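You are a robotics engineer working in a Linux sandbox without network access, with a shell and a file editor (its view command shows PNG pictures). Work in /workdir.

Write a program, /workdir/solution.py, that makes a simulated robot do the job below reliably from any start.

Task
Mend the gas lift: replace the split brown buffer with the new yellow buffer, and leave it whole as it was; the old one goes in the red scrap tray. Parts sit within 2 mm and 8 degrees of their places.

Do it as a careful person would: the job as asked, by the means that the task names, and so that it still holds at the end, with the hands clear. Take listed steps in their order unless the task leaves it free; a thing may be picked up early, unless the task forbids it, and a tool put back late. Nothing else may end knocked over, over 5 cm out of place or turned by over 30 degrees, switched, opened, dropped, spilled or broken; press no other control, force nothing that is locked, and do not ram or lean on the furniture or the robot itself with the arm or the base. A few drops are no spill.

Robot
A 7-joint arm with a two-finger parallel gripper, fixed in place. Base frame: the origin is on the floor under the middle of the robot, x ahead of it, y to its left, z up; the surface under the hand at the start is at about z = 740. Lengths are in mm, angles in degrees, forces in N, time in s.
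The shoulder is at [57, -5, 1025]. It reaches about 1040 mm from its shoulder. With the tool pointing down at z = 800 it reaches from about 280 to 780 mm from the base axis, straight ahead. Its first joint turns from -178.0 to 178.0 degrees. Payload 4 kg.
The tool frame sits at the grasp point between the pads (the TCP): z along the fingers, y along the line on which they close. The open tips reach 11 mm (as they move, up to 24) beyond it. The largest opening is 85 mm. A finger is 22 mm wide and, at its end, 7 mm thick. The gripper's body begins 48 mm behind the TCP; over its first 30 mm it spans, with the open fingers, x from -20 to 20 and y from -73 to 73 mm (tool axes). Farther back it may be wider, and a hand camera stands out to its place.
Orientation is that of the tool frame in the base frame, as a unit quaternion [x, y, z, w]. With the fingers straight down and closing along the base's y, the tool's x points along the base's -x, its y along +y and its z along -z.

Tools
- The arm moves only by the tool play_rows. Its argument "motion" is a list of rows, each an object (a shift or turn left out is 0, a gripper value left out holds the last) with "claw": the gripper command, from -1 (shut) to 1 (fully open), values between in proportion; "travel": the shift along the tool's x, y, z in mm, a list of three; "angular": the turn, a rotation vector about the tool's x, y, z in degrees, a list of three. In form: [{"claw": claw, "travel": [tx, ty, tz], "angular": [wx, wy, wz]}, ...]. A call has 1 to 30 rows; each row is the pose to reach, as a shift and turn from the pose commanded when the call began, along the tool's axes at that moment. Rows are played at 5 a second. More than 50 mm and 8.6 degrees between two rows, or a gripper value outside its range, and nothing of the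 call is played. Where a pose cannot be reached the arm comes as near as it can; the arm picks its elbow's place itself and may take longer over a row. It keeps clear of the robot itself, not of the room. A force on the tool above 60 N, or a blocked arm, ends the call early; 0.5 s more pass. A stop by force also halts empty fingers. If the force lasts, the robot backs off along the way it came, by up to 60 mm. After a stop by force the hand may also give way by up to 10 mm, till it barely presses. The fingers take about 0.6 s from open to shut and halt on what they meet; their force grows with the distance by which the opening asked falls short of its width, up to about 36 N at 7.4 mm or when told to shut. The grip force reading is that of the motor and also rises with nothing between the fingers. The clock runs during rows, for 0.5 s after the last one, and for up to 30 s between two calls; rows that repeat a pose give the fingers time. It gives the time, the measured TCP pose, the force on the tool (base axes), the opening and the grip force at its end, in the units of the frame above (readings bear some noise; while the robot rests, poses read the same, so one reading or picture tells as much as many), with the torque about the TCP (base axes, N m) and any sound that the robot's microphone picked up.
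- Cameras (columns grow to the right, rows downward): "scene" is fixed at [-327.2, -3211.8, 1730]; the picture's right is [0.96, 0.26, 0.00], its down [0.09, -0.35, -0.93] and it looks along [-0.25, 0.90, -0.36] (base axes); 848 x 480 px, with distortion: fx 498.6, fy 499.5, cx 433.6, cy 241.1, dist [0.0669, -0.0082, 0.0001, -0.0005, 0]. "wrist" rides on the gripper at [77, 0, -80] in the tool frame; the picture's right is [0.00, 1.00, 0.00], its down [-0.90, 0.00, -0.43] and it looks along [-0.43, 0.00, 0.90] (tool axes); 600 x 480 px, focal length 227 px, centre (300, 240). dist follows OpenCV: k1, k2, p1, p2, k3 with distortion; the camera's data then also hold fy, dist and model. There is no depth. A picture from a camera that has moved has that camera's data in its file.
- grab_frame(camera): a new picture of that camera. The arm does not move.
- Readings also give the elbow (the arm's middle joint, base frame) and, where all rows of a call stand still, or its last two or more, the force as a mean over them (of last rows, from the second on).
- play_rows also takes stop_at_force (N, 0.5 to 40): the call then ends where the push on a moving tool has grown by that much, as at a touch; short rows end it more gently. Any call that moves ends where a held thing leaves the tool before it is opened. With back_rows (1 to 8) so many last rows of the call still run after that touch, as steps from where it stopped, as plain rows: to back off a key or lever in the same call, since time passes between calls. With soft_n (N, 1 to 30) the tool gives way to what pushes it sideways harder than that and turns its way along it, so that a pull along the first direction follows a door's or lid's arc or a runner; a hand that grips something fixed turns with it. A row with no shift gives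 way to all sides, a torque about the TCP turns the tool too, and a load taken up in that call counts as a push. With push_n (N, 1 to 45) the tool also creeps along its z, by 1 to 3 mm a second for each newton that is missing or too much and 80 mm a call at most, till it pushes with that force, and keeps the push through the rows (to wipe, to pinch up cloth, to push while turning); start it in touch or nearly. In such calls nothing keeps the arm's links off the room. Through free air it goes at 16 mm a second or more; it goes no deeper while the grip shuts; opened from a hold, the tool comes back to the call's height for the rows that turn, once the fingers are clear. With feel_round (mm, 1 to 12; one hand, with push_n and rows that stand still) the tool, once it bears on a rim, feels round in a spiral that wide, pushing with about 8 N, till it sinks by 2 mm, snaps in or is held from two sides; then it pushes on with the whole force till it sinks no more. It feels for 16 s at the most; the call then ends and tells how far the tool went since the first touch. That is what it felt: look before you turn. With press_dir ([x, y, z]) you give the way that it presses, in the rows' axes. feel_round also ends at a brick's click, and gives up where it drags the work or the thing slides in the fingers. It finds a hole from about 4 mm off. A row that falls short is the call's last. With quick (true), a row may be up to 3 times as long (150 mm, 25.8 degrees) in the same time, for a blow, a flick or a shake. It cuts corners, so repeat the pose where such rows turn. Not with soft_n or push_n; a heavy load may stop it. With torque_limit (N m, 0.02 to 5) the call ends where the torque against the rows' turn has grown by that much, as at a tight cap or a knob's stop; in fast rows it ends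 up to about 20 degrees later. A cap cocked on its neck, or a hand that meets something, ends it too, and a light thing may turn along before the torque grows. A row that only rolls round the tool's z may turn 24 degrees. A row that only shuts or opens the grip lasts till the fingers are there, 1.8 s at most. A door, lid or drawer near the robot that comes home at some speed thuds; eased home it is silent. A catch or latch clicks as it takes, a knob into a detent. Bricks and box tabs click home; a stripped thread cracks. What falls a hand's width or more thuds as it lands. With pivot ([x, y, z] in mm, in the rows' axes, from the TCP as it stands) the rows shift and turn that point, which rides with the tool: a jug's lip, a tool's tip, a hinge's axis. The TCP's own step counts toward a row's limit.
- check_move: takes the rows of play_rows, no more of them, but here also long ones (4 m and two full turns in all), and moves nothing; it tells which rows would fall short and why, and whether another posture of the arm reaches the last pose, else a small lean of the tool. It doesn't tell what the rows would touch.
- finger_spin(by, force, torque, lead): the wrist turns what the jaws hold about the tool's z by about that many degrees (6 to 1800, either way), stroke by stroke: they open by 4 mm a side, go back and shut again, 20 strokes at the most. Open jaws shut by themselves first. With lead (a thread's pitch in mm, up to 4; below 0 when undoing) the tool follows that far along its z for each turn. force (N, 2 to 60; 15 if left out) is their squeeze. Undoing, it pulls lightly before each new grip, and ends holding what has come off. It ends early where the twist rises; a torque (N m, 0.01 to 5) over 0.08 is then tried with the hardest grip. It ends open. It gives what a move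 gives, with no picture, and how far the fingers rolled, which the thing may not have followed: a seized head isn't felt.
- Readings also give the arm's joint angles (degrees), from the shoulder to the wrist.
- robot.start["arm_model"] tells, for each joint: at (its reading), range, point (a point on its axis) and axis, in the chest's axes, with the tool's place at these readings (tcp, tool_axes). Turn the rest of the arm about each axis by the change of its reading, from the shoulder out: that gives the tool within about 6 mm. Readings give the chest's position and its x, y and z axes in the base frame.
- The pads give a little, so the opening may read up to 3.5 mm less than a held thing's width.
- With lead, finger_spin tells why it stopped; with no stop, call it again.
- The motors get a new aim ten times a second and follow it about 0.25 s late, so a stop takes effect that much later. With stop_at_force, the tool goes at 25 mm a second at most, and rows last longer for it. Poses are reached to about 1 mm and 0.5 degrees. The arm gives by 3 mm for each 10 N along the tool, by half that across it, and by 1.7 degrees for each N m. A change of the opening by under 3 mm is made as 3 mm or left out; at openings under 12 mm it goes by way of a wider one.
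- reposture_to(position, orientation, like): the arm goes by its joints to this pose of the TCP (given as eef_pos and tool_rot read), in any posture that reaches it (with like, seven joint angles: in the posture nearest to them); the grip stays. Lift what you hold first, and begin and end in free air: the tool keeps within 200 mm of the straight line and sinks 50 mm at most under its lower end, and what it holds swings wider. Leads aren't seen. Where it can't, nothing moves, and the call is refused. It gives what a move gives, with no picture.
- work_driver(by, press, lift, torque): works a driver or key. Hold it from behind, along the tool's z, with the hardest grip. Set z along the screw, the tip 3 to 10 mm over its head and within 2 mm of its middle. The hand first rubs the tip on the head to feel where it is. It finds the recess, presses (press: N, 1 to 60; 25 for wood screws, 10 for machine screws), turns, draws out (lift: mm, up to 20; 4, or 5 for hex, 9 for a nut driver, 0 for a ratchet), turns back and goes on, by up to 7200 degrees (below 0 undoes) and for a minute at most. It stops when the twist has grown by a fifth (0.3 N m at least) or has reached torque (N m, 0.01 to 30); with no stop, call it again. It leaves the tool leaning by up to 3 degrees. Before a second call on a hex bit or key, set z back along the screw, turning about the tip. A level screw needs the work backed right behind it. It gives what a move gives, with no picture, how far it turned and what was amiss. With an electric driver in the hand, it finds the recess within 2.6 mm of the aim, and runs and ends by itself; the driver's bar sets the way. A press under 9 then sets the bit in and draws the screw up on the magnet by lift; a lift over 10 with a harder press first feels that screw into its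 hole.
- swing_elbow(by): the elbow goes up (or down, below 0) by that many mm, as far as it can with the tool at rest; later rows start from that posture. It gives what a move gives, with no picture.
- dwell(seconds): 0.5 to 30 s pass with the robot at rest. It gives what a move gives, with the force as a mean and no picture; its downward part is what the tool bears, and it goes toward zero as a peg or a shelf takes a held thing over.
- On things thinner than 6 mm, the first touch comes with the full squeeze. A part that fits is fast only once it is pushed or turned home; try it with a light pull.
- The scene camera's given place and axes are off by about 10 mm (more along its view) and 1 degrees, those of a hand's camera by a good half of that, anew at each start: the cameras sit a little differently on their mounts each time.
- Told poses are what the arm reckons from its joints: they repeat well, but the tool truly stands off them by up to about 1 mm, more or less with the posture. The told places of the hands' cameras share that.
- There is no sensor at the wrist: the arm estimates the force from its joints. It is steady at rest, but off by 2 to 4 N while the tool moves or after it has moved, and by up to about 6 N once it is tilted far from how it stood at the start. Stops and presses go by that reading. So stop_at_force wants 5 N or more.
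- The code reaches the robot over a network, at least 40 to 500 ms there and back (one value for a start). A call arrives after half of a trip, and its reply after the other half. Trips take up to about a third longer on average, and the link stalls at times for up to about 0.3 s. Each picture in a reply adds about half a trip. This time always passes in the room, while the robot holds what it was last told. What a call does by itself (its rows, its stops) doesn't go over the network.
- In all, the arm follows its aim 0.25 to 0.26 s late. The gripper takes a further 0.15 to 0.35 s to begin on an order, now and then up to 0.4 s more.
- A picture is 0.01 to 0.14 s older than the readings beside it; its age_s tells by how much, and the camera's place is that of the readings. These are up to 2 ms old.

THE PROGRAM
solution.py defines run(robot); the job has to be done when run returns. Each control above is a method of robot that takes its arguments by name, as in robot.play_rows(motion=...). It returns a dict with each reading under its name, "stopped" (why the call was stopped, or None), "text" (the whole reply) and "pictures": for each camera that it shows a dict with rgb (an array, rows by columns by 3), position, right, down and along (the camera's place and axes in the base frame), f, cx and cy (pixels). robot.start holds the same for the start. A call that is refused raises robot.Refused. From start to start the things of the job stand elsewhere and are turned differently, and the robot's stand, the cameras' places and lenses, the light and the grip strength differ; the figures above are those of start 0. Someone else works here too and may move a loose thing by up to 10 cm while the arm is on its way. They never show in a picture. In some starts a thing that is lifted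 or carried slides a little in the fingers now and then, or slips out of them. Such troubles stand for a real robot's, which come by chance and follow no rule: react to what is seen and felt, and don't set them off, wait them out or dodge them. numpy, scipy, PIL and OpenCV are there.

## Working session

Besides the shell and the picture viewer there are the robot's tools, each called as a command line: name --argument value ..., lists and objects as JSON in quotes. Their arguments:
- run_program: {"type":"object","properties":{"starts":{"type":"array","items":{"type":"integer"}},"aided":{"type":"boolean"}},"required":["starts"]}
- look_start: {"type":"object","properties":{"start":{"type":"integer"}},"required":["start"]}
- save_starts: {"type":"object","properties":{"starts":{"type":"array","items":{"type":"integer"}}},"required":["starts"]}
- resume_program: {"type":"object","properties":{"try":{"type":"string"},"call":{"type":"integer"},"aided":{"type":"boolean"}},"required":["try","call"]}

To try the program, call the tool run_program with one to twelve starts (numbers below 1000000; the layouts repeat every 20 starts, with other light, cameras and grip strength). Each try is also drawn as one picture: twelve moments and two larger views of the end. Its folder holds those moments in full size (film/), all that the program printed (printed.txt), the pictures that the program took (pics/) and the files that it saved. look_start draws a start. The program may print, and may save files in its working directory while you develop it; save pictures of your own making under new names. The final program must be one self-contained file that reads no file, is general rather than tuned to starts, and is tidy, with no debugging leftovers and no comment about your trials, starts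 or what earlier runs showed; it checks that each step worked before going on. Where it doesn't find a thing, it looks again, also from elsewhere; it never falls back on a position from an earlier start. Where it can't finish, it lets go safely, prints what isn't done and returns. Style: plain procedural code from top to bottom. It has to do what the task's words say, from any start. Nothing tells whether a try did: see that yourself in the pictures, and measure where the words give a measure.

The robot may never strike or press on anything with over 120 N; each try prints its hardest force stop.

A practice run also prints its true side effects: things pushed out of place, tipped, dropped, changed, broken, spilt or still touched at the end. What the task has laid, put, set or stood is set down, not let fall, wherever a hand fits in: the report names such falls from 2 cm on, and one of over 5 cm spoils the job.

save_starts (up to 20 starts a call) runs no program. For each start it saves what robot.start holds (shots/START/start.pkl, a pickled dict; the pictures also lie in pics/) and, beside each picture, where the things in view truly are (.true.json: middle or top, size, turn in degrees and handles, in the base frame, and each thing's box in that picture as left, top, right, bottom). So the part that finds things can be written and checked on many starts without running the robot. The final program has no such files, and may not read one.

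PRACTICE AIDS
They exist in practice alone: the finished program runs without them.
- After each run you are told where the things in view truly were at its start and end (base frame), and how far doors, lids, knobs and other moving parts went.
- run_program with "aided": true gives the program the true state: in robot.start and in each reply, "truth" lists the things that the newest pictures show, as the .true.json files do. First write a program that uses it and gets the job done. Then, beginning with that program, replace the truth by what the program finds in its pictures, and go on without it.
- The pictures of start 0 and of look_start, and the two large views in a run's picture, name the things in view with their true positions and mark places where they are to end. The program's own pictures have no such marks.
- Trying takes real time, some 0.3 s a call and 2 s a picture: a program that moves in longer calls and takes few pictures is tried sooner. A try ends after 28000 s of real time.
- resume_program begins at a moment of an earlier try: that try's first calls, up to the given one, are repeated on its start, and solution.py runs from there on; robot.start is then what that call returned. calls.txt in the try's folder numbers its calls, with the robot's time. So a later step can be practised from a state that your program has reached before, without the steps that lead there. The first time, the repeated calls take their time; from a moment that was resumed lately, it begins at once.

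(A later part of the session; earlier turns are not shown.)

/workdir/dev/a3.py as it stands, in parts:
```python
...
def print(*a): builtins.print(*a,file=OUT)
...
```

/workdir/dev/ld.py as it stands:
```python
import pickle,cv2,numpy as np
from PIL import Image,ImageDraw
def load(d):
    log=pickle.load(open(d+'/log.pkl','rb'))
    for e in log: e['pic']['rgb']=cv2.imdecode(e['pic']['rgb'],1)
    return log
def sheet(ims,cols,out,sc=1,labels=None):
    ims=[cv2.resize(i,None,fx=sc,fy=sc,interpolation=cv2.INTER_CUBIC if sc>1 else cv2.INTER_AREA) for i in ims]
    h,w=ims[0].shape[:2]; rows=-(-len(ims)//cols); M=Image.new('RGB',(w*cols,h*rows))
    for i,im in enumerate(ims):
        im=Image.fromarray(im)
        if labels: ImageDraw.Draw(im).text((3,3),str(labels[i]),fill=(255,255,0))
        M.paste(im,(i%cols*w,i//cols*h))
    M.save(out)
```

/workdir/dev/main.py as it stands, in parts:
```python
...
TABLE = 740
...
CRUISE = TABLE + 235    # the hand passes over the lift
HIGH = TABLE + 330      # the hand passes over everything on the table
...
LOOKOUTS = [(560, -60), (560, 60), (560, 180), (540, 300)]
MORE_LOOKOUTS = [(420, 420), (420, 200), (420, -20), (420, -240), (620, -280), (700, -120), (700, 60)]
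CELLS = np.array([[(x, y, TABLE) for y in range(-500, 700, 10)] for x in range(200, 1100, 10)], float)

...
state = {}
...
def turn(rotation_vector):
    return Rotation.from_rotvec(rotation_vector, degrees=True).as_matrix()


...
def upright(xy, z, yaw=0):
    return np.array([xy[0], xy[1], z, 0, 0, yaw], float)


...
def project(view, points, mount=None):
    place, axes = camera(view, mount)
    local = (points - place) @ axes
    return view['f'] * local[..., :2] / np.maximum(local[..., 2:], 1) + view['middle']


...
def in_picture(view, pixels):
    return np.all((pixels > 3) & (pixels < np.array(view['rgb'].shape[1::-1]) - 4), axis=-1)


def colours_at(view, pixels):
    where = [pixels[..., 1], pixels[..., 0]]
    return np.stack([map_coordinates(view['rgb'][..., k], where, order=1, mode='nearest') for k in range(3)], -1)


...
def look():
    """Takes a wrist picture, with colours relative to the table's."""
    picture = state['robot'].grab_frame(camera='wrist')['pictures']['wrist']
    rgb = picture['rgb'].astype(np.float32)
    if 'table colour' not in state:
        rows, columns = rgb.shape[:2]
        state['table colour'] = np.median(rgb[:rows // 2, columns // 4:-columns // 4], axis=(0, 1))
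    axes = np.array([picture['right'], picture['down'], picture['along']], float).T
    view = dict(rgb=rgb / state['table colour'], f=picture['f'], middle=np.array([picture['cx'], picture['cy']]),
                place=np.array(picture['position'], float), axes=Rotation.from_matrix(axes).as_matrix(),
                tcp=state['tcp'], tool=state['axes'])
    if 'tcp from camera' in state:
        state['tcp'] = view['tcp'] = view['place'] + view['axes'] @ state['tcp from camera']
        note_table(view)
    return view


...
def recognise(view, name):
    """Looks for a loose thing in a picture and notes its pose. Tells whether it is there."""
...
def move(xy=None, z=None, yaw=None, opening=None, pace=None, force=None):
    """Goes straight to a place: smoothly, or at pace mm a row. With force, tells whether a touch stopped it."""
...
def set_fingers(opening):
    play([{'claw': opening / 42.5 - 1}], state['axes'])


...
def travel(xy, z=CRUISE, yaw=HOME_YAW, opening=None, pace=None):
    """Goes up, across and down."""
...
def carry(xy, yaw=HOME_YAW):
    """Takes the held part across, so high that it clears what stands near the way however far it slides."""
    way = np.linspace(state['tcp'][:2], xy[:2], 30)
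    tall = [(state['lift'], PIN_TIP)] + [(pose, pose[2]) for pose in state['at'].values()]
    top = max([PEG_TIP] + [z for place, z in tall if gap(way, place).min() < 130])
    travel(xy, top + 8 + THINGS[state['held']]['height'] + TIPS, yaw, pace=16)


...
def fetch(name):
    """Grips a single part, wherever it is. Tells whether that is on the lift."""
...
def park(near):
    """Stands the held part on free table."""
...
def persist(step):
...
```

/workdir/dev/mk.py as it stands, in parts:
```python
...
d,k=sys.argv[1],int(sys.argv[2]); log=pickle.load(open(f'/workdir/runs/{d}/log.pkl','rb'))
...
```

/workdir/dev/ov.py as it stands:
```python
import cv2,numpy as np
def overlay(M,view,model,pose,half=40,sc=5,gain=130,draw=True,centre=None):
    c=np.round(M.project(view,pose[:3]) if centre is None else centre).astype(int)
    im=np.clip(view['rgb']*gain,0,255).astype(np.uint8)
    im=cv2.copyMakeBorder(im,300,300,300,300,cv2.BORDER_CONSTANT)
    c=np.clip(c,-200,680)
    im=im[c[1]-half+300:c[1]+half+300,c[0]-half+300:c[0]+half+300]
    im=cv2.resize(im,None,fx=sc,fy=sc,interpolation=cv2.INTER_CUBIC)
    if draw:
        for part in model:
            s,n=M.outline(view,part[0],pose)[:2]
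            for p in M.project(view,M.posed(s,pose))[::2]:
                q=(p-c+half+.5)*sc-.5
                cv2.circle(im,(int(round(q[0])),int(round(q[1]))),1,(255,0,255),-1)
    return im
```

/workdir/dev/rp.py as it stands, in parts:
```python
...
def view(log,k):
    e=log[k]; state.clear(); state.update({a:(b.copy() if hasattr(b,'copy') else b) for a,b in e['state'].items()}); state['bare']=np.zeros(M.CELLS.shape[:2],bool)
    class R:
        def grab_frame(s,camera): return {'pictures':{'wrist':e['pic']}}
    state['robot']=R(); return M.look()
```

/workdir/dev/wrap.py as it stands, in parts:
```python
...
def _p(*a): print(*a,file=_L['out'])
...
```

```bash
cd /workdir/runs/042_start70616; ls; ls pics | wc -l; ls pics | tail -40 | tr '\n' ' '; echo; head -c 600 calls.txt; echo; tail -n 62 calls.txt | cut -c1-200
```

```text
calls.txt
film
film.png
pics
printed.txt
solution.py
158
226_wrist.json 226_wrist.png 228_wrist.json 228_wrist.png 234_wrist.json 234_wrist.png 238_wrist.json 238_wrist.png 241_wrist.json 241_wrist.png 244_wrist.json 244_wrist.png 251_wrist.json 251_wrist.png 254_wrist.json 254_wrist.png 257_wrist.json 257_wrist.png 259_wrist.json 259_wrist.png 261_wrist.json 261_wrist.png 263_wrist.json 263_wrist.png 265_wrist.json 265_wrist.png 267_wrist.json 267_wrist.png 269_wrist.json 269_wrist.png 272_wrist.json 272_wrist.png 274_wrist.json 274_wrist.png 276_wrist.json 276_wrist.png 278_wrist.json 278_wrist.png 280_wrist.json 280_wrist.png 
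1 3.1 s reposture_to
2 3.8 s play_rows
3 3.9 s grab_frame
4 5.4 s play_rows
5 5.5 s grab_frame
6 6.9 s play_rows
7 7.0 s grab_frame
8 8.7 s play_rows
9 8.8 s grab_frame
10 11.3 s play_rows
11 12.5 s play_rows
12 12.5 s grab_frame
13 16.0 s play_rows
14 16.9 s play_rows
15 17.0 s grab_frame
16 21.4 s play_rows
17 21.5 s grab_frame
18 26.2 s play_rows
19 26.2 s grab_frame
20 27.3 s play_rows
21 30.4 s play_rows
22 30.5 s grab_frame
23 33.9 s play_rows
24 34.9 s play_rows
25 35.0 s grab_frame
26 36.6 s play_rows
27 38.1 s play_rows
28 38.9 s play_rows
29 39.0 s grab_frame
30 40.6 s play_rows
31 4
185 284.5 s play_rows
186 284.6 s grab_frame
187 286.9 s play_rows
188 288.6 s play_rows
189 288.6 s grab_frame
190 290.0 s play_rows
191 292.6 s play_rows
192 295.9 s play_rows
193 296.0 s grab_frame
194 297.2 s play_rows
195 297.3 s grab_frame
196 299.3 s play_rows
197 300.4 s play_rows
198 301.4 s play_rows
199 302.2 s play_rows
200 302.9 s play_rows
201 303.0 s grab_frame
202 304.4 s play_rows
203 305.2 s play_rows
204 307.8 s play_rows
205 307.9 s grab_frame
206 311.8 s play_rows
207 311.8 s grab_frame
208 315.2 s play_rows
209 316.9 s play_rows
210 317.0 s grab_frame
211 319.5 s play_rows
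212 320.9 s play_rows
213 321.6 s play_rows
214 322.8 s play_rows
215 323.6 s play_rows
216 324.3 s play_rows
217 324.4 s grab_frame
218 325.9 s play_rows
219 327.3 s play_rows
220 327.3 s grab_frame
221 329.0 s play_rows
222 329.0 s grab_frame
223 332.2 s play_rows
224 332.3 s grab_frame
225 333.8 s play_rows
226 333.8 s grab_frame
227 336.2 s play_rows
228 336.2 s grab_frame
229 338.2 s play_rows
230 338.2 s grab_frame
231 340.4 s play_rows
232 340.4 s grab_frame
233 343.7 s play_rows
234 343.7 s grab_frame
235 346.4 s play_rows
236 346.4 s grab_frame
237 348.8 s play_rows
238 348.8 s grab_frame
239 351.1 s play_rows
240 351.2 s grab_frame
241 353.2 s play_rows
242 353.3 s grab_frame
243 355.9 s play_rows
244 356.0 s grab_frame
245 357.5 s play_rows
246 358.2 s play_rows
```

View /workdir/runs/042_start70616/film.png

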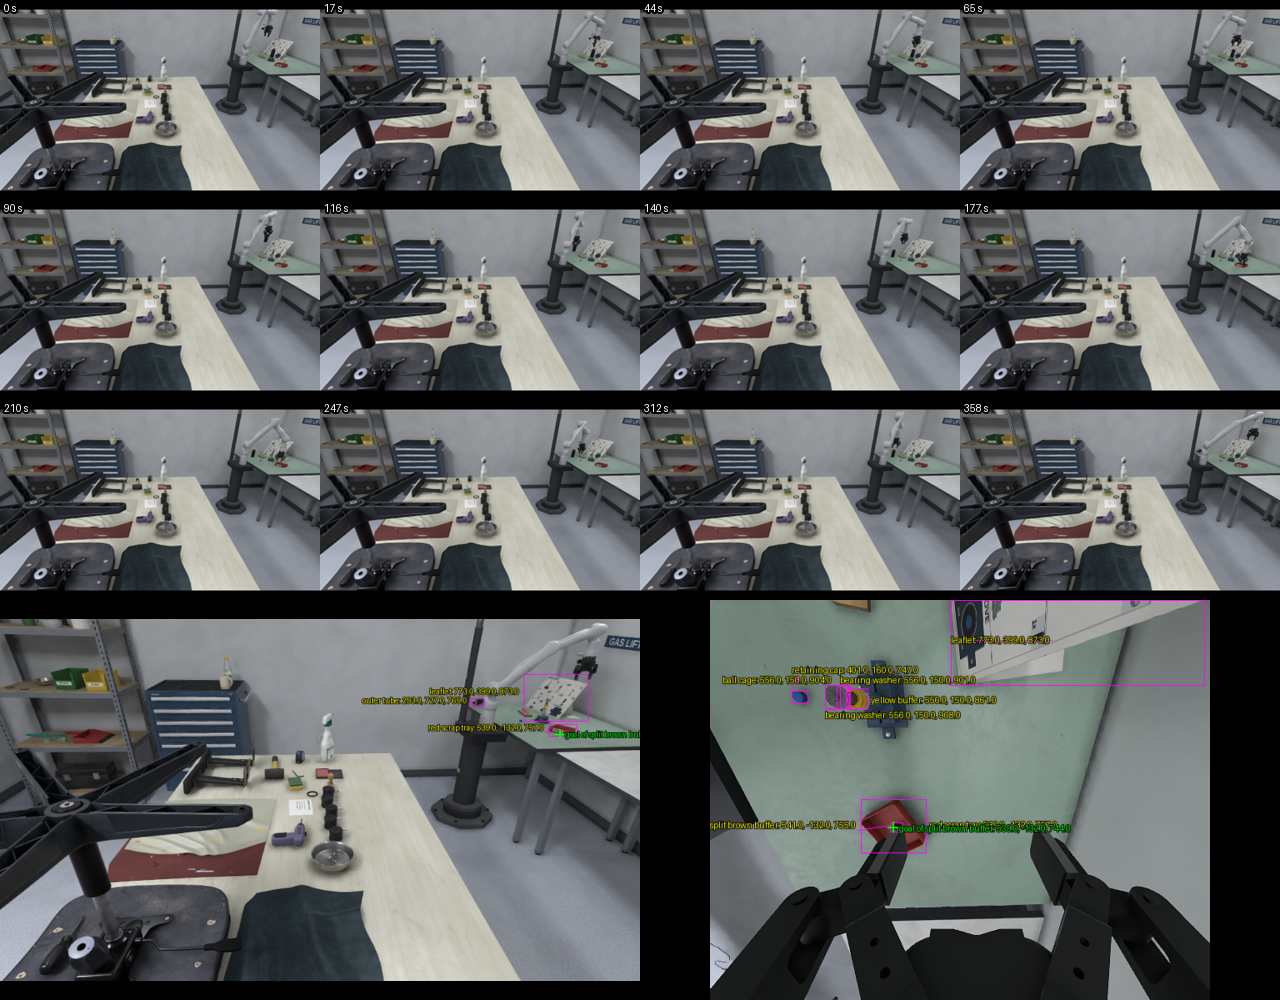

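```bash
cd /workdir/runs/042_start70616; python - <<'E'
import cv2,glob,json,numpy as np
fs=sorted(glob.glob('pics/*_wrist.png'))[-20:]
ims=[]
for f in fs:
    im=cv2.imread(f); j=json.load(open(f.replace('.png','.json')))
    im=cv2.resize(im,(360,288),interpolation=cv2.INTER_AREA)
    cv2.putText(im,f[5:8]+' '+str(np.round(j['position']).astype(int)),(3,14),0,.45,(0,255,255),1); ims.append(im)
cv2.imwrite('/workdir/pics/m70616.png',np.vstack([np.hstack(ims[i:i+5]) for i in range(0,20,5)]))
print(j)
E
```

```text
{'position': [698.5, 135.1, 1151.8], 'right': [0.9997, 0.003, 0.0255], 'down': [-0.0082, -0.9048, 0.4257], 'along': [0.0243, -0.4258, -0.9045], 'f': 227.0, 'cx': 300.0, 'cy': 240.0, 'age_s': 0.082}
```

View /workdir/pics/m70616.png

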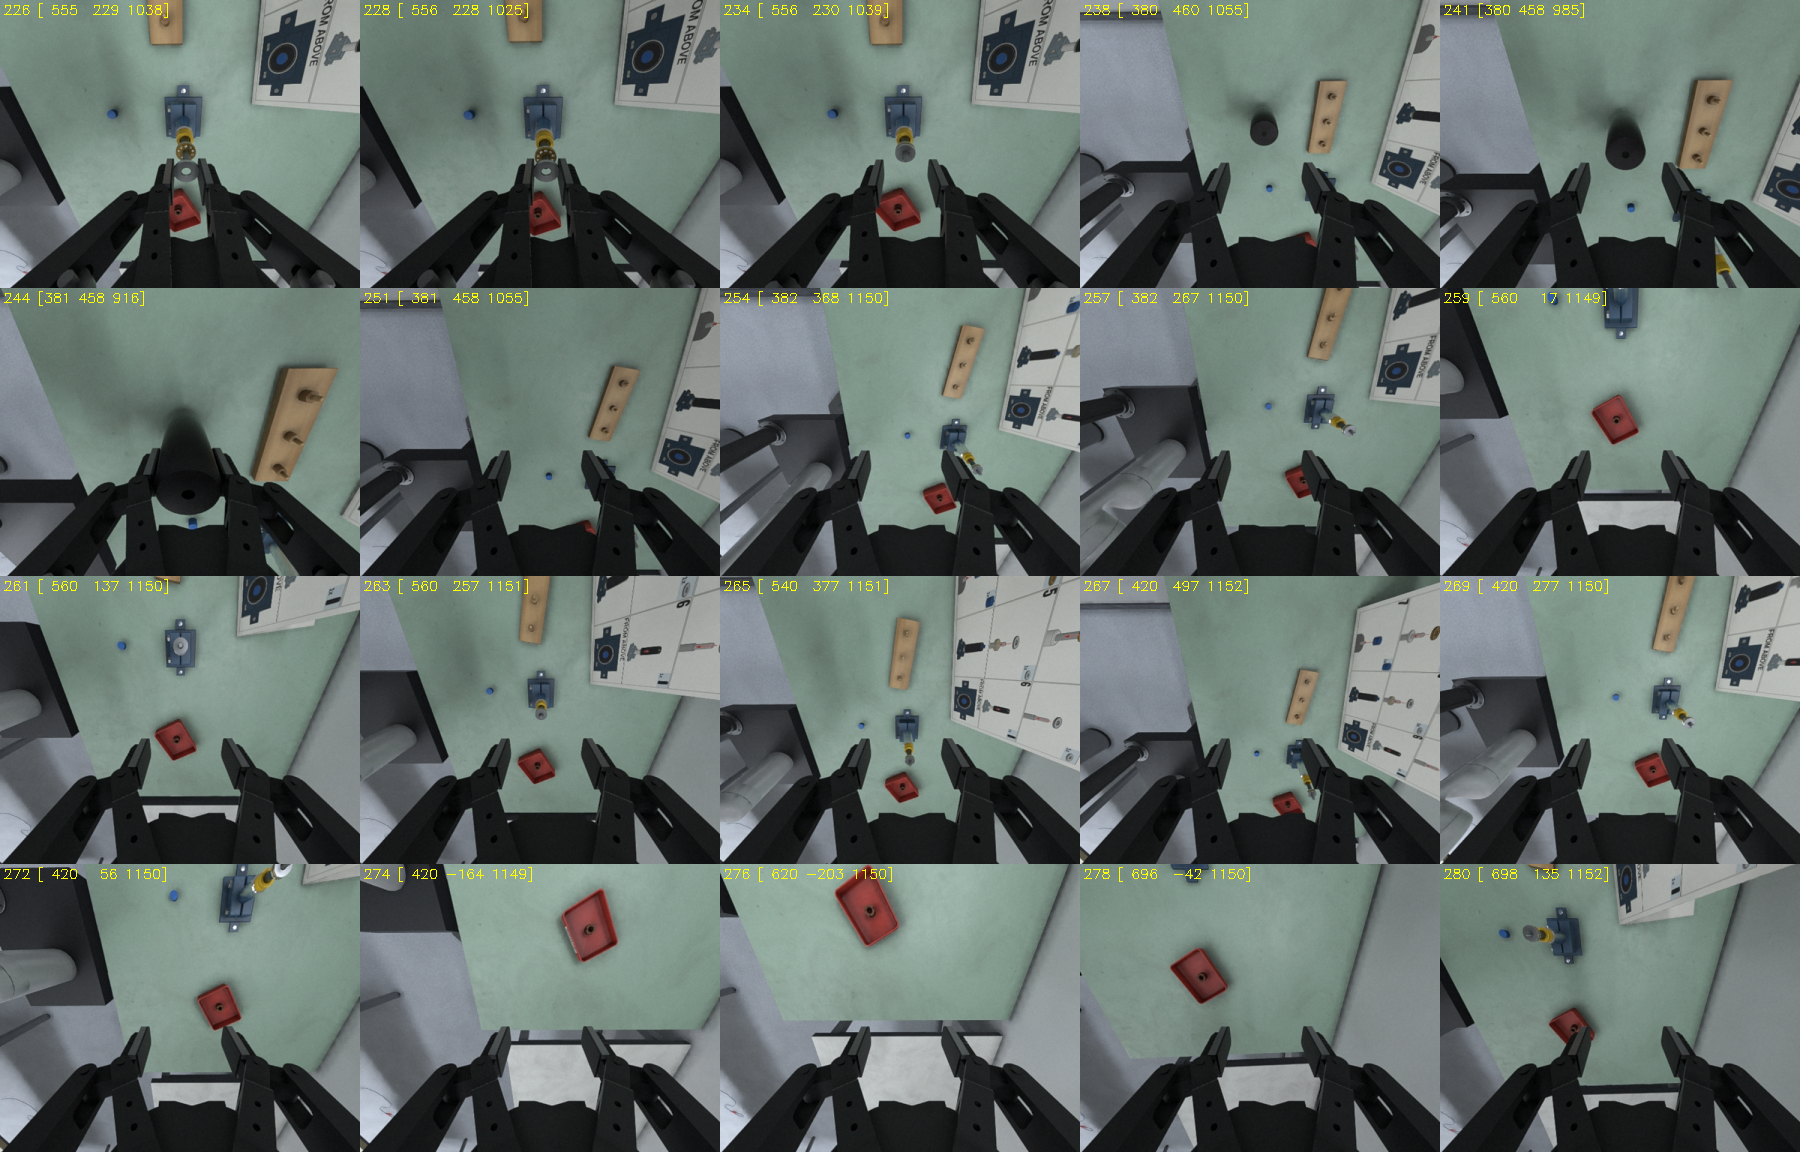

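```bash
cd /workdir; cat dev/main.py dev/wrap.py > solution.py; cat dev/mk.py; cat dev/x3.py; cat dev/tr.py; cat dev/rp.py; cat shots/0/pics/*wrist*.true.json 2>/dev/null | head -50; ls shots | head -50
```

```text
"""python mk.py RUN PIC testfile : builds solution.py for resume_program at picture PIC"""
import sys,pickle,base64,zlib
d,k=sys.argv[1],int(sys.argv[2]); log=pickle.load(open(f'/workdir/runs/{d}/log.pkl','rb'))
st=dict(log[k]['state'],bare=log[-1]['bare'])
calls=[l.split()[0] for l in open(f'/workdir/runs/{d}/calls.txt') if 'grab_frame' in l]
src=open('/workdir/dev/main.py').read()+open('/workdir/dev/wrap.py').read()
src+=f"\nimport base64,zlib\n_ST=_pk.loads(zlib.decompress(base64.b64decode({base64.b64encode(zlib.compress(pickle.dumps(st)))!r})))\n"
src+=open(sys.argv[3]).read()+"\ndef _run(robot):\n    state.update(_ST); state['robot']=robot; test()\n"
open('/workdir/solution.py','w').write(src); print('call',calls[k],log[k]['tag'])
def test():
    state['bumps']=[]; look(); L=state['lift']
    travel(L,opening=42)
    for ang in (180,160,135,110,90,60,30):   # direction of the pin in tool axes
        out=[]
        for d in ((44,50,56,62,70) if ang>100 else (62,70,80,95,110)):
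            u=(turn([0,0,HOME_YAW])@DOWN)@[np.cos(np.radians(ang)),np.sin(np.radians(ang)),0]
            move(z=max(state['tcp'][2],955)); move(L-d*u[:2],955); move(z=935); hit=move(z=812 if d<75 else 780,pace=5,force=8)
            out.append((d,round(state['tcp'][2])) if hit else (d,'free'))
            if not hit: break
        print(ang,out)
    move(z=CRUISE)
import sys,pickle,numpy as np
d=sys.argv[1]; log=pickle.load(open(d+'/log.pkl','rb')); a,b=int(sys.argv[2]),int(sys.argv[3])
names=sys.argv[4].split(',') if len(sys.argv)>4 else ['washer','cage']
for k,e in list(enumerate(log))[a:b]:
    print(k,e['tag'][-38:],e['state']['tcp'].round(1),[(o['name'].split()[-1],o['centre'],o['tilt']) for o in e['truth'] or [] if any(n in o['name'] for n in names)])
"""replay helper: views from a dev log"""
import sys,pickle,cv2,numpy as np; sys.path.insert(0,'/workdir/dev')
import main as M
from main import state
from ld import sheet
from ov import overlay
from scipy.spatial.transform import Rotation
np.set_printoptions(precision=2,suppress=True,linewidth=200)
def load(d):
    log=pickle.load(open(d+'/log.pkl','rb'))
    for e in log: e['pic']['rgb']=cv2.imdecode(e['pic']['rgb'],1)
    return log
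def view(log,k):
    e=log[k]; state.clear(); state.update({a:(b.copy() if hasattr(b,'copy') else b) for a,b in e['state'].items()}); state['bare']=np.zeros(M.CELLS.shape[:2],bool)
    class R:
        def grab_frame(s,camera): return {'pictures':{'wrist':e['pic']}}
    state['robot']=R(); return M.look()
{"time_s": 0.0, "things": [{"name": "yellow buffer", "centre": [665.0, -78.0, 751.0], "size": [24.0, 24.0, 22.0], "yaw": 49.0, "tilt": 0, "foot_top_z": [740.0, 762.0], "box": [390, 273, 404, 287]}, {"name": "outer tube", "centre": [556.0, 50.0, 852.0], "size": [50.0, 50.0, 120.0], "yaw": -90.0, "tilt": 0, "foot_top_z": [792.0, 912.0], "box": [468, 235, 555, 295]}, {"name": "retaining cap", "centre": [556.0, 50.0, 920.0], "size": [19.0, 19.0, 14.0], "yaw": -90.0, "tilt": 0, "foot_top_z": [913.0, 927.0], "box": [533, 279, 557, 295]}, {"name": "scrap", "top": [647.0, -199.0, 744.0], "size": [124.0, 94.0], "yaw": 33.0}, {"name": "red scrap tray", "centre": [647.0, -199.0, 757.0], "size": [130.0, 100.0, 35.0], "yaw": 33.0, "tilt": 0, "foot_top_z": [740.0, 775.0], "box": [314, 242, 380, 307]}]}0
1
10
11
12
13
14
15
16
17
18
19
2
3
4
5
6
7
8
9
```

run_program --starts '[70616]' --aided true

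```text
start 70616: the program ran to its end; ended at 380 s after 264 calls; force stops 0; side effects: none; picture: runs/043_start70616/film.png
truly, at the start (base frame, mm): yellow buffer middle [682.0, 17.0, 751.0], turned 65.0 degrees; outer tube middle [556.0, 150.0, 852.0], turned -90.0 degrees; retaining cap middle [556.0, 150.0, 920.0], turned -90.0 degrees; scrap top [539.0, -132.0, 744.0], turned -62.0 degrees; parking board middle [526.0, 370.0, 759.0], turned -90.0 degrees
truly, at the end (base frame, mm): outer tube middle [556.0, 151.0, 852.0], turned -90.0 degrees; retaining cap middle [556.0, 150.0, 920.0], turned -90.0 degrees; split brown buffer middle [542.0, -132.0, 755.0], turned -134.0 degrees; scrap top [539.0, -132.0, 744.0], turned -62.0 degrees; parking board middle [526.0, 370.0, 759.0], turned -90.0 degrees; leaflet middle [773.0, 399.0, 873.0], turned -83.0 degrees; red scrap tray middle [539.0, -132.0, 757.0], turned -62.0 degrees
The gas lift has its new buffer and is whole again; the old buffer is in the scrap tray.
```

```bash
cd /workdir/dev; grep -n "^PIC" ../runs/043_start70616/log.txt | sed -n 58,68p; cat > z1.py <<'E'
def sync():
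    state['bumps']=[]; state['held']=None; state['tilt']=np.eye(3); s=state['robot'].start
    state['tcp']=np.array(s['eef_pos'],float) if 'eef_pos' in s else state['tcp']
    r=state['robot'].dwell(seconds=.5); state['tcp']=np.array(r['eef_pos'],float); state['axes']=Rotation.from_quat(r['tool_rot']).as_matrix()
def test():
    sync(); state['yaw']=-90; print(state['tcp'])
    for xy,yaw in (((380,380),-90),((380,450),-270),((380,560),-90),((300,620),-90),((450,560),-270),((560,300),-180),((560,-200),-180),((420,-280),-90)):
        travel(xy,HIGH,yaw,85); v=look(); print(xy,yaw,recognise(v,'fallen tube'),state['at'].get('fallen tube'))
E
python mk.py 043_start70616 63 z1.py
```

```text
253:PIC 57 put_bearing_back/fetch_discs/come_over_peg/come_over
257:PIC 58 put_bearing_back/fetch_discs/come_over_peg/come_over
262:PIC 59 put_bearing_back/fetch_discs/take
267:PIC 60 put_bearing_back/thread_on_lift/thread
270:PIC 61 put_bearing_back/thread_on_lift/thread
277:PIC 62 put_bearing_back/pile_on_lift/look_at_lift
283:PIC 63 put_tube_back/put_on_lift/fetch/come_over
287:PIC 64 put_tube_back/put_on_lift/fetch/come_over
291:PIC 65 put_tube_back/put_on_lift/fetch/take
295:PIC 66 put_tube_back/put_on_lift/thread_on_lift/thread
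298:PIC 67 put_tube_back/put_on_lift/thread_on_lift/thread
call 210 put_tube_back/put_on_lift/fetch/come_over
```

resume_program --try "042_start70616" --call 205 --aided true

```text
start 70616: the program ran to its end; ended at 356 s after 21 calls; force stops 0; side effects: none; picture: runs/044_start70616/film.png
truly, at the start (base frame, mm): yellow buffer middle [682.0, 17.0, 751.0], turned 65.0 degrees; outer tube middle [556.0, 150.0, 852.0], turned -90.0 degrees; retaining cap middle [556.0, 150.0, 920.0], turned -90.0 degrees; scrap top [539.0, -132.0, 744.0], turned -62.0 degrees; parking board middle [526.0, 370.0, 759.0], turned -90.0 degrees
truly, at the end (base frame, mm): outer tube middle [381.0, 380.0, 800.0], turned -87.0 degrees; split brown buffer middle [541.0, -132.0, 755.0], turned -145.0 degrees; scrap top [539.0, -132.0, 744.0], turned -62.0 degrees; red scrap tray middle [539.0, -132.0, 757.0], turned -62.0 degrees
[380.  382.  975.3]
(380, 380) -90 False None
(380, 450) -270 False None
(380, 560) -90 False None
(300, 620) -90 False None
(450, 560) -270 False None
(560, 300) -180 False None
(560, -200) -180 False None
(420, -280) -90 False None
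```

```bash
cd /workdir/dev; python - <<'E'
from rp import *
log=load('../runs/044_start70616')
ims=[]
for e in log:
    im=cv2.cvtColor(e['pic']['rgb'],cv2.COLOR_RGB2BGR); im=cv2.resize(im,(450,360),interpolation=cv2.INTER_AREA)
    cv2.putText(im,str(np.round(e['state']['tcp']))+str(e['state']['yaw']),(3,14),0,.45,(0,255,255),1); ims.append(im)
top=np.vstack([np.hstack(ims[:4]),np.hstack(ims[4:8])])
cv2.imwrite('../pics/m1.png',top)
# top-down mosaic
xs=np.arange(0,1300,3.); ys=np.arange(-700,1200,3.)
P=np.array([[(x,y,740) for y in ys] for x in xs]); acc=np.zeros(P.shape); best=np.full(P.shape[:2],1e9)
for k in range(len(log)):
    v=view(log,k); px=M.project(v,P); ok=M.in_picture(v,px)&(px[...,1]<260); d=np.linalg.norm(P-v['place'],axis=-1)
    m=ok&(d<best); acc[m]=M.colours_at(v,px)[m]*state['table colour']; best[m]=d[m]
im=np.clip(acc,0,255).astype(np.uint8)[::-1,::-1,::-1].copy()
for x in range(0,1300,100): r=len(xs)-1-int(x/3); cv2.line(im,(0,r),(8,r),(0,255,255)); cv2.putText(im,str(x),(10,r+3),0,.35,(0,255,255))
for y in range(-700,1200,100): c=len(ys)-1-int((y+700)/3); cv2.line(im,(c,0),(c,8),(0,255,255)); cv2.putText(im,str(y),(c-12,18),0,.3,(0,255,255))
cv2.imwrite('../pics/m2.png',cv2.resize(im,None,fx=2,fy=2))
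E
cat > z2.py <<'E'
def test():
    state['bumps']=[]
    state['held']='tube'; state['grasp']=np.array([0,0,-24.]); state['at'].pop('tube',None)
    try: carry(state['lift'])
    except Setback: pass
    for _ in range(3):
        look(); r=state['robot'].dwell(seconds=.5); print(r['text'][:400])
E
python mk.py 043_start70616 65 z2.py
```

```text
call 215 put_tube_back/put_on_lift/fetch/take
```

resume_program --try "042_start70616" --call 201 --aided true

```text
start 70616: the program ran to its end; ended at 310 s after 7 calls; force stops 0; side effects: none; picture: runs/045_start70616/film.png
truly, at the start (base frame, mm): yellow buffer middle [682.0, 17.0, 751.0], turned 65.0 degrees; outer tube middle [556.0, 150.0, 852.0], turned -90.0 degrees; retaining cap middle [556.0, 150.0, 920.0], turned -90.0 degrees; scrap top [539.0, -132.0, 744.0], turned -62.0 degrees; parking board middle [526.0, 370.0, 759.0], turned -90.0 degrees
truly, at the end (base frame, mm): yellow buffer middle [556.0, 150.0, 861.0], turned 105.0 degrees; bearing washer middle [556.0, 150.0, 908.0], turned -86.0 degrees; outer tube middle [381.0, 380.0, 800.0], turned -87.0 degrees; retaining cap middle [401.0, 160.0, 747.0], turned -90.0 degrees; split brown buffer middle [541.0, -132.0, 755.0], turned -145.0 degrees; scrap top [539.0, -132.0, 744.0], turned -62.0 degrees
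!! Setback the tube slipped out of the fingers
t: 307.8
eef_pos: [555.2, 151.5, 1198.4]
tool_rot: [0.708, 0.706, 0.0, 0.0]
wrist_force: [0.6, 0.8, 0.1]
mean force: [0.6, 0.82, 0.05]
ft_torque: [-0.04, -0.04, -0.08]
gripper_width: 42.2
grip_force: 0.0
joint angles: [16.6, 33.7, -0.9, 31.3, 0.6, 115.1, 72.8]
elbow: [284.9, 61.2, 1374.9]
chest position: [0.1, -0.1, 1024.7]
chest axes: [[1.0, 0.0, 0.0], [0.0, 1.0, 0.0], [0.0, 0.0, 1.0]]
t: 308.9
eef_pos: [555.2, 151.5, 1198.4]
tool_rot: [0.708, 0.706, 0.0, -0.001]
wrist_force: [0.6, 0.8, 0.1]
mean force: [0.61, 0.82, 0.07]
ft_torque: [-0.06, -0.02, -0.06]
gripper_width: 42.2
grip_force: 0.0
joint angles: [16.6, 33.7, -1.0, 31.3, 0.6, 115.1, 72.8]
elbow: [284.9, 61.2, 1374.9]
chest position: [0.1, -0.1, 1024.7]
chest axes: [[1.0, 0.0, 0.0], [0.0, 1.0, 0.0], [0.0, 0.0, 1.0]]
t: 310.1
eef_pos: [555.2, 151.5, 1198.4]
tool_rot: [0.708, 0.706, 0.0, -0.001]
wrist_force: [0.6, 0.8, 0.1]
mean force: [0.6, 0.82, 0.08]
ft_torque: [-0.04, -0.03, -0.06]
gripper_width: 42.2
grip_force: 0.1
joint angles: [16.6, 33.7, -0.9, 31.3, 0.6, 115.1, 72.8]
elbow: [284.9, 61.2, 1374.9]
chest position: [0.1, -0.1, 1024.7]
chest axes: [[1.0, 0.0, 0.0], [0.0, 1.0, 0.0], [0.0, 0.0, 1.0]]
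```

View /workdir/pics/m2.png

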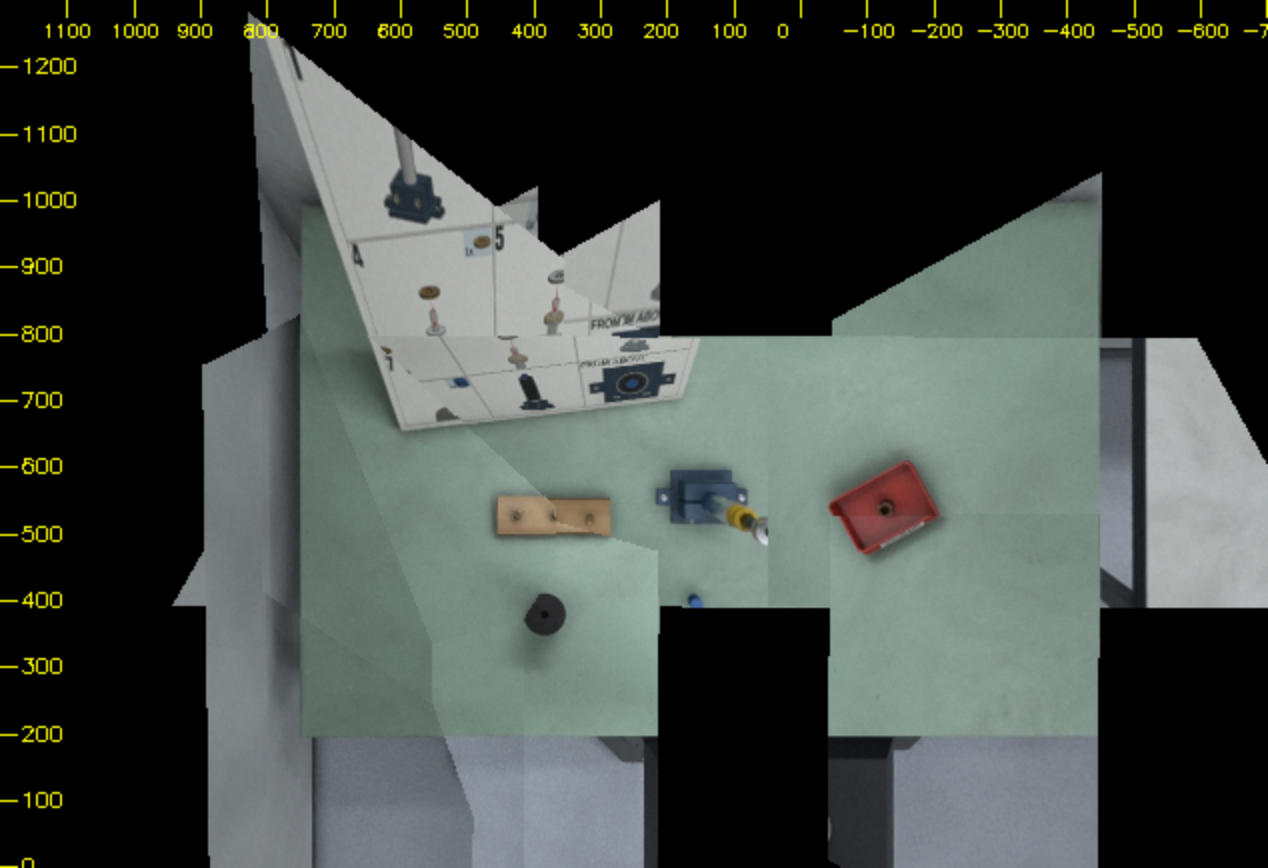

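```bash
cd /workdir; cat runs/045_start70616/log.txt | cut -c1-250; grep -h -B3 -A6 "slipped" runs/0*/log.txt | grep -v "^PIC\|   >" | cut -c1-230 | head -90
```

```text
  test/carry/travel/move 306.6 [555.5, 151.6, 1198.2] F [0.7, 0.8, 0.0] w 42.2 g 0.1  
!! Setback the tube slipped out of the fingers
PIC 0 test
  test 307.8 [555.2, 151.5, 1198.4] F [0.6, 0.8, 0.1] w 42.2 g 0.0  
PIC 1 test
  test 308.9 [555.2, 151.5, 1198.4] F [0.6, 0.8, 0.1] w 42.2 g 0.0  
PIC 2 test
  test 310.1 [555.2, 151.5, 1198.4] F [0.6, 0.8, 0.1] w 42.2 g 0.1  
cpu 0.131295614
  put_tube_back/put_on_lift/thread_on_lift/thread/move 308.3 [556.6, 153.0, 1030.5] F [-1.5, 0.0, -1.2] w 0.0 g 17.5 stopped in row 1: the held thing left the tool; the commande {'heard': 'thud'}
!! Setback tube slipped out of the fingers
  back_off/set_fingers 309.7 [556.7, 153.0, 1030.8] F [-1.1, -0.1, -1.7] w 44.9 g 0.0  
  back_off/move 310.6 [556.7, 153.0, 1030.8] F [-1.1, -0.1, -1.7] w 44.9 g 0.0  
  put_tube_back/put_on_lift/fetch/look_at_lift/travel/move 311.8 [555.7, 152.5, 1030.7] F [-0.7, 0.7, -0.8] w 66.7 g 0.1  
  put_tube_back/put_on_lift/fetch/look_at_lift/travel/move 312.9 [555.7, 152.7, 974.1] F [-1.8, -0.6, -0.6] w 66.7 g 0.0  
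  put_tube_back/put_on_lift/fetch/look_at_lift/move 313.8 [555.9, 152.9, 960.1] F [2.5, -1.4, 1.9] w 66.7 g 0.1  
--
  put_tube_back/put_on_lift/thread_on_lift/carry/travel/move 283.7 [420.5, 380.5, 1037.8] F [-0.8, -0.3, 0.2] w 25.2 g 3.5 stopped in row 7: the held thing left the tool; the commande {'heard': 'thud'}
!! Setback tube slipped out of the fingers
  back_off/set_fingers 285.1 [420.7, 380.6, 1038.1] F [-0.6, -0.6, 0.6] w 45.6 g 0.0  
  back_off/move 286.0 [420.6, 380.6, 1038.1] F [-0.6, -0.4, 0.7] w 45.6 g 0.0  
  put_tube_back/put_on_lift/fetch/set_fingers 287.2 [420.7, 380.6, 1038.1] F [-0.7, -0.6, 0.8] w 67.6 g 0.1  
  put_tube_back/put_on_lift/fetch/come_over/travel/move 288.0 [420.7, 380.6, 1038.1] F [-0.7, -0.6, 0.7] w 67.6 g 0.1  
  put_tube_back/put_on_lift/fetch/come_over/travel/move 289.3 [420.3, 380.3, 974.3] F [-2.1, -0.4, 0.1] w 67.6 g 0.0  
--
  put_tube_back/put_on_lift/thread_on_lift/carry/travel/move 261.0 [379.0, 320.5, 989.9] F [-1.6, 0.1, 0.2] w 4.9 g 2.8 stopped in row 5: the held thing left the tool; the commande 
!! Setback tube slipped out of the fingers
  back_off/set_fingers 263.2 [379.3, 320.4, 989.4] F [-2.0, 0.1, 0.9] w 44.8 g 0.0  
  back_off/move 264.0 [379.2, 320.4, 989.4] F [-2.2, 0.1, 1.0] w 44.8 g 0.0  
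  put_tube_back/put_on_lift/fetch/set_fingers 265.2 [379.2, 320.4, 989.4] F [-2.2, 0.1, 0.9] w 66.8 g 0.1  
  put_tube_back/put_on_lift/fetch/come_over/travel/move 266.1 [379.2, 320.4, 989.4] F [-2.2, -0.1, 0.8] w 66.8 g 0.1  
  put_tube_back/put_on_lift/fetch/come_over/travel/move 266.9 [378.9, 320.6, 973.9] F [-1.7, -0.7, 2.6] w 66.8 g 0.0  
--
  put_tube_back/put_on_lift/thread_on_lift/carry/travel/move 279.5 [420.4, 380.1, 998.3] F [-1.3, -0.3, 0.2] w 0.0 g 3.7 stopped in row 6: the held thing left the tool; the commande 
!! Setback tube slipped out of the fingers
  back_off/set_fingers 280.9 [420.5, 380.2, 998.6] F [-2.0, 0.6, -0.6] w 45.6 g 0.1  
  back_off/move 281.8 [420.5, 380.2, 998.5] F [-1.9, 0.6, -0.8] w 45.6 g 0.1  
  put_tube_back/put_on_lift/fetch/set_fingers 283.0 [420.5, 380.2, 998.5] F [-1.8, 0.5, -0.6] w 67.6 g 0.0  
  put_tube_back/put_on_lift/fetch/come_over/travel/move 283.8 [420.5, 380.2, 998.5] F [-1.7, 0.5, -0.7] w 67.6 g 0.1  
  put_tube_back/put_on_lift/fetch/come_over/travel/move 284.7 [420.2, 379.3, 975.0] F [-2.7, -0.1, 1.1] w 67.6 g 0.0  
--
  park_tube/park/carry/travel/move 124.0 [525.8, 218.5, 930.6] F [2.0, -0.1, -2.9] w 48.6 g 33.7  
TEST DROP tube
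  park_tube/park/carry/travel/move 127.9 [431.1, 219.1, 929.5] F [2.4, -2.0, -0.2] w 0.0 g 18.7  
!! Setback tube slipped out of the fingers
  back_off/set_fingers 129.1 [431.1, 219.1, 929.5] F [2.3, -2.0, -0.3] w 45.4 g 0.1  
  back_off/move 130.1 [430.3, 219.8, 975.7] F [0.4, -0.6, 1.5] w 45.4 g 0.3  
  park_tube/fetch/set_fingers 131.3 [430.6, 219.7, 976.0] F [0.1, -1.0, 1.8] w 67.5 g 0.1  
  park_tube/fetch/come_over/travel/move 132.1 [431.4, 218.8, 975.2] F [0.9, 0.6, 2.2] w 67.5 g 0.1  
--
  park_tube/park/carry/travel/move 123.6 [576.4, 269.3, 930.9] F [1.8, -2.3, -3.5] w 48.8 g 29.5  
TEST DROP tube
  park_tube/park/carry/travel/move 127.7 [420.0, 280.2, 930.2] F [2.7, 1.1, -0.7] w 0.0 g 23.3  {'heard': 'thud'}
!! Setback tube slipped out of the fingers
  back_off/set_fingers 129.1 [420.0, 280.2, 930.2] F [2.6, 1.2, -0.8] w 44.8 g 0.1  
  back_off/move 130.3 [419.9, 280.7, 975.3] F [2.2, 0.2, -2.2] w 44.8 g 0.1  
  park_tube/fetch/set_fingers 131.8 [419.8, 280.7, 975.4] F [2.1, 0.1, -2.1] w 66.9 g 0.0  
  park_tube/fetch/come_over/travel/move 132.6 [420.7, 280.0, 975.3] F [2.0, -0.1, -2.2] w 66.9 g 0.0  
--
  park_tube/park/carry/travel/move 118.7 [527.2, 371.8, 929.8] F [-0.7, -2.0, -4.9] w 48.8 g 22.7  
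TEST DROP tube
  park_tube/park/carry/travel/move 123.1 [379.6, 380.1, 930.2] F [2.1, -0.3, -1.1] w 0.0 g 16.7  {'heard': 'thud'}
!! Setback tube slipped out of the fingers
  back_off/set_fingers 124.3 [379.6, 380.2, 930.2] F [2.1, -0.4, -1.2] w 45.5 g 0.1  
  back_off/move 125.4 [379.6, 380.2, 974.5] F [0.2, -0.1, -3.3] w 45.5 g 0.1  
  park_tube/fetch/set_fingers 126.7 [379.6, 380.3, 974.5] F [0.0, 0.0, -3.1] w 67.7 g 0.1  
  park_tube/fetch/come_over/travel/move 127.5 [379.6, 380.3, 974.5] F [0.1, -0.1, -3.2] w 67.7 g 0.0  
--
  park_tube/park/carry/travel/move 198.8 [303.0, 334.1, 930.3] F [0.8, -0.8, -4.9] w 48.5 g 22.9  
  park_tube/park/carry/travel/move 200.3 [379.9, 380.0, 930.0] F [-0.2, -0.7, -1.9] w 28.4 g 2.3 stopped in row 3: the held thing left the tool; the commande 
!! Setback tube slipped out of the fingers
  back_off/set_fingers 201.8 [379.8, 379.8, 930.2] F [-0.2, -0.6, -1.8] w 45.5 g 0.1  
  back_off/move 202.8 [380.1, 379.7, 975.5] F [-1.8, -1.8, -0.7] w 45.5 g 0.1  
  park_tube/fetch/set_fingers 204.1 [380.2, 379.9, 974.4] F [-0.8, -0.4, -1.1] w 67.7 g 0.1  
  park_tube/fetch/come_over/travel/move 204.9 [380.5, 379.9, 975.5] F [-1.1, -0.3, -1.9] w 67.7 g 0.1  
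--
  come_over/search_for/stand_tube_up/carry/travel/move 225.0 [355.7, 158.7, 859.3] F [0.7, 0.5, -4.4] w 48.8 g 22.4  
  come_over/search_for/stand_tube_up/carry/travel/move 228.2 [259.7, 280.3, 859.0] F [0.9, -3.3, -0.3] w 38.3 g 0.1 stopped in row 13: the held thing left the tool; the command {'heard': 'thud'}
!! Setback fallen tube slipped out of the fingers
  back_off/set_fingers 229.7 [259.8, 280.3, 859.0] F [1.0, -3.2, -0.4] w 52.8 g 0.0  
  back_off/move 231.1 [259.5, 279.9, 975.5] F [-1.0, -0.6, -3.9] w 53.1 g 0.1  
  park_tube/fetch/set_fingers 232.4 [259.6, 280.0, 975.2] F [-1.7, -0.4, -4.0] w 67.3 g 0.0  
  park_tube/fetch/come_over/search_for/travel/move 233.8 [259.0, 279.2, 1070.6] F [0.4, -0.8, -2.8] w 67.3 g 0.0  
  park_tube/fetch/come_over/search_for/travel/move 237.7 [560.9, -59.1, 1069.1] F [-1.9, 0.3, -1.7] w 66.7 g 0.1  
--
  park_tube/park/carry/travel/move 118.7 [627.4, 319.0, 929.6] F [-0.8, 0.3, -2.9] w 48.8 g 40.7  
TEST DROP tube
  park_tube/park/carry/travel/move 123.1 [487.8, 319.7, 930.4] F [0.5, 0.0, -0.6] w 0.0 g 33.0  {'heard': 'thud'}
!! Setback tube slipped out of the fingers
  back_off/set_fingers 124.5 [487.8, 319.7, 930.4] F [0.5, -0.3, -0.8] w 45.5 g 0.0  
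  back_off/move 125.7 [486.9, 319.4, 975.0] F [0.5, -0.6, -1.2] w 45.5 g 0.0  
  park_tube/fetch/set_fingers 126.9 [487.0, 319.5, 974.9] F [0.5, -0.6, -0.9] w 67.5 g 0.0  
  park_tube/fetch/come_over/travel/move 127.8 [488.3, 319.6, 975.2] F [-1.1, -0.1, 0.1] w 67.5 g 0.2  
--
  thread_on_peg/come_over_peg/come_over/carry/travel/move 100.0 [555.7, 148.9, 1076.2] F [1.9, -1.2, -5.1] w 48.8 g 44.8  
TEST DROP tube
  thread_on_peg/come_over_peg/come_over/carry/travel/move 105.0 [533.1, 321.5, 1076.4] F [1.1, -1.0, -1.6] w 0.0 g 34.9  {'heard': 'thud, thud'}
!! Setback tube slipped out of the fingers
  back_off/set_fingers 106.4 [533.1, 321.5, 1076.4] F [1.0, -1.0, -1.6] w 45.6 g 0.0  
```

```bash
cd /workdir/dev; cat > z1.py <<'E'
def sync():
    state['bumps']=[]; state['held']=None; state['tilt']=np.eye(3)
    r=state['robot'].dwell(seconds=.5); state['tcp']=np.array(r['eef_pos'],float); state['axes']=Rotation.from_quat(r['tool_rot']).as_matrix()
def test():
    print(state['robot'].start['text'][:500])
    sync(); state['yaw']=-90; print(state['tcp']); look()
    for xy,yaw in (((380,380),-90),((380,450),-270),((380,560),-90),((300,620),-90),((450,560),-270),((350,600),-180),((300,620),-135)):
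        travel(xy,HIGH,yaw,85); v=look(); print(xy,yaw,recognise(v,'fallen tube'),state['at'].get('fallen tube'))
E
python mk.py 043_start70616 63 z1.py
```

```text
call 210 put_tube_back/put_on_lift/fetch/come_over
```

resume_program --try "042_start70616" --call 211 --aided true

```text
start 70616: the program crashed; ended at 321 s after 0 calls; force stops 0; side effects: gl tube is still touched; picture: runs/046_start70616/film.png
truly, at the start (base frame, mm): yellow buffer middle [682.0, 17.0, 751.0], turned 65.0 degrees; outer tube middle [556.0, 150.0, 852.0], turned -90.0 degrees; retaining cap middle [556.0, 150.0, 920.0], turned -90.0 degrees; scrap top [539.0, -132.0, 744.0], turned -62.0 degrees; parking board middle [526.0, 370.0, 759.0], turned -90.0 degrees
truly, at the end (base frame, mm): outer tube middle [381.0, 381.0, 1040.0], turned -87.0 degrees; split brown buffer middle [541.0, -132.0, 755.0], turned -145.0 degrees; scrap top [539.0, -132.0, 744.0], turned -62.0 degrees; parking board middle [526.0, 370.0, 759.0], turned -90.0 degrees
Traceback (most recent call last):
  File "solution.py", line 1109, in run
    _L['rng']=np.random.default_rng(int(robot.start['pictures']['wrist']['rgb'].sum())); _L['drop']=[_DROPS[_L['rng'].integers(len(_DROPS))]] if _DROPS else None
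                                        ~~~~~~~~~~~~~~~~~~~~~~~^^^^^^^^^
KeyError: 'wrist'
```

```bash
cd /workdir/dev; sed -i "s/int(robot.start\['pictures'\]\['wrist'\]\['rgb'\].sum())/int(sum(p['rgb'].sum() for p in robot.start['pictures'].values()))/" wrap.py; python mk.py 043_start70616 63 z1.py
```

```text
call 210 put_tube_back/put_on_lift/fetch/come_over
```

resume_program --try "042_start70616" --call 212 --aided true

```text
start 70616: the program ran to its end; ended at 363 s after 20 calls; force stops 0; side effects: gl pegs was pushed out of place; picture: runs/047_start70616/film.png
truly, at the start (base frame, mm): yellow buffer middle [682.0, 17.0, 751.0], turned 65.0 degrees; outer tube middle [556.0, 150.0, 852.0], turned -90.0 degrees; retaining cap middle [556.0, 150.0, 920.0], turned -90.0 degrees; scrap top [539.0, -132.0, 744.0], turned -62.0 degrees; parking board middle [526.0, 370.0, 759.0], turned -90.0 degrees
truly, at the end (base frame, mm): outer tube middle [469.0, 487.0, 765.0], turned 118.0 degrees; retaining cap middle [401.0, 160.0, 747.0], turned -90.0 degrees
t: 322.0
eef_pos: [380.0, 380.6, 1075.5]
tool_rot: [0.707, 0.707, -0.001, 0.0]
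wrist_force: [0.8, 1.1, -3.2]
mean force: [0.76, 1.02, -3.32]
ft_torque: [-0.18, -0.02, -0.18]
gripper_width: 48.6
grip_force: 21.7
joint angles: [47.0, 26.2, -4.7, 67.2, 2.0, 86.9, 38.6]
elbow: [190.0, 131.8, 1403.1]
joints allow a turn about the tool's z of: [260.0, -150.0]
chest position: [0.1, -0.1, 1024.7]
chest axes: [[1.0, 0.0, 0.0], [0.0, 1.0, 0.0], [0.0, 0.0, 1.0]]
[ 380.   380.5 1075.6]
(380, 380) -90 True [480.56540979 474.67541167 785.12376324   0.           0.
 -61.02485617]
(380, 450) -270 True [470.18398562 488.3314448  788.20215051   0.           0.
 -61.10837061]
(380, 560) -90 True [468.62181081 489.54052159 793.90141652   0.           0.
 -61.0426745 ]
(300, 620) -90 True [469.21096031 489.60128101 792.38732364   0.           0.
 -60.85293735]
(450, 560) -270 True [468.73520167 487.89161865 795.22518119   0.           0.
 -60.95032318]
(350, 600) -180 True [469.10825349 489.53808321 796.48489576   0.           0.
 -60.98838439]
(300, 620) -135 True [468.59831198 490.79582898 795.82690989   0.           0.
 -60.9557097 ]
```

```bash
cd /workdir/dev; python - <<'E'
s=open('main.py').read()
s=s.replace("MORE_LOOKOUTS = [(420, 420), (420, 200), (420, -20), (420, -240), (620, -280), (700, -120), (700, 60)]",
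"MORE_LOOKOUTS = [(480, 520), (360, 580), (380, 420), (400, 200), (400, -20), (400, -300), (620, -320), (700, -120),\n                 (700, 60)]")
s=s.replace("for y in range(-500, 700, 10)]","for y in range(-500, 850, 10)]")
open('main.py','w').write(s)
E
cat > z3.py <<'E'
SPOTS=[((330,600),-90),((470,620),-150),((280,480),-20),((420,-330),-160),((300,660),-130)]
def test():
    b=np.zeros(CELLS.shape[:2],bool); b[:,:state['bare'].shape[1]]=state['bare']; state['bare']=b
    state['bumps']=[]; state['at'].pop('tube',None); state['held']='tube'; state['grasp']=np.array([0,0,-24.])
    for xy,yaw in SPOTS:
        carry(xy,yaw); move(z=TABLE+125); state['tilt']=turn([0,-35,0]); move(); move(z=TABLE+85,pace=3,force=6)
        state['held']=None; set_fingers(85); state['robot'].dwell(seconds=2); move(z=CRUISE); state['tilt']=np.eye(3); move()
        state['at']['tube']=upright((380,380),860); _p('== SPOT',xy,yaw)
        try: persist(lambda: fetch('tube')); print(xy,'ok')
        except Unfinished as e: print(xy,'FAILED',e); return
    park(state['tcp']); move(z=CRUISE)
E
python mk.py 043_start70616 65 z3.py
```

```text
call 215 put_tube_back/put_on_lift/fetch/take
```

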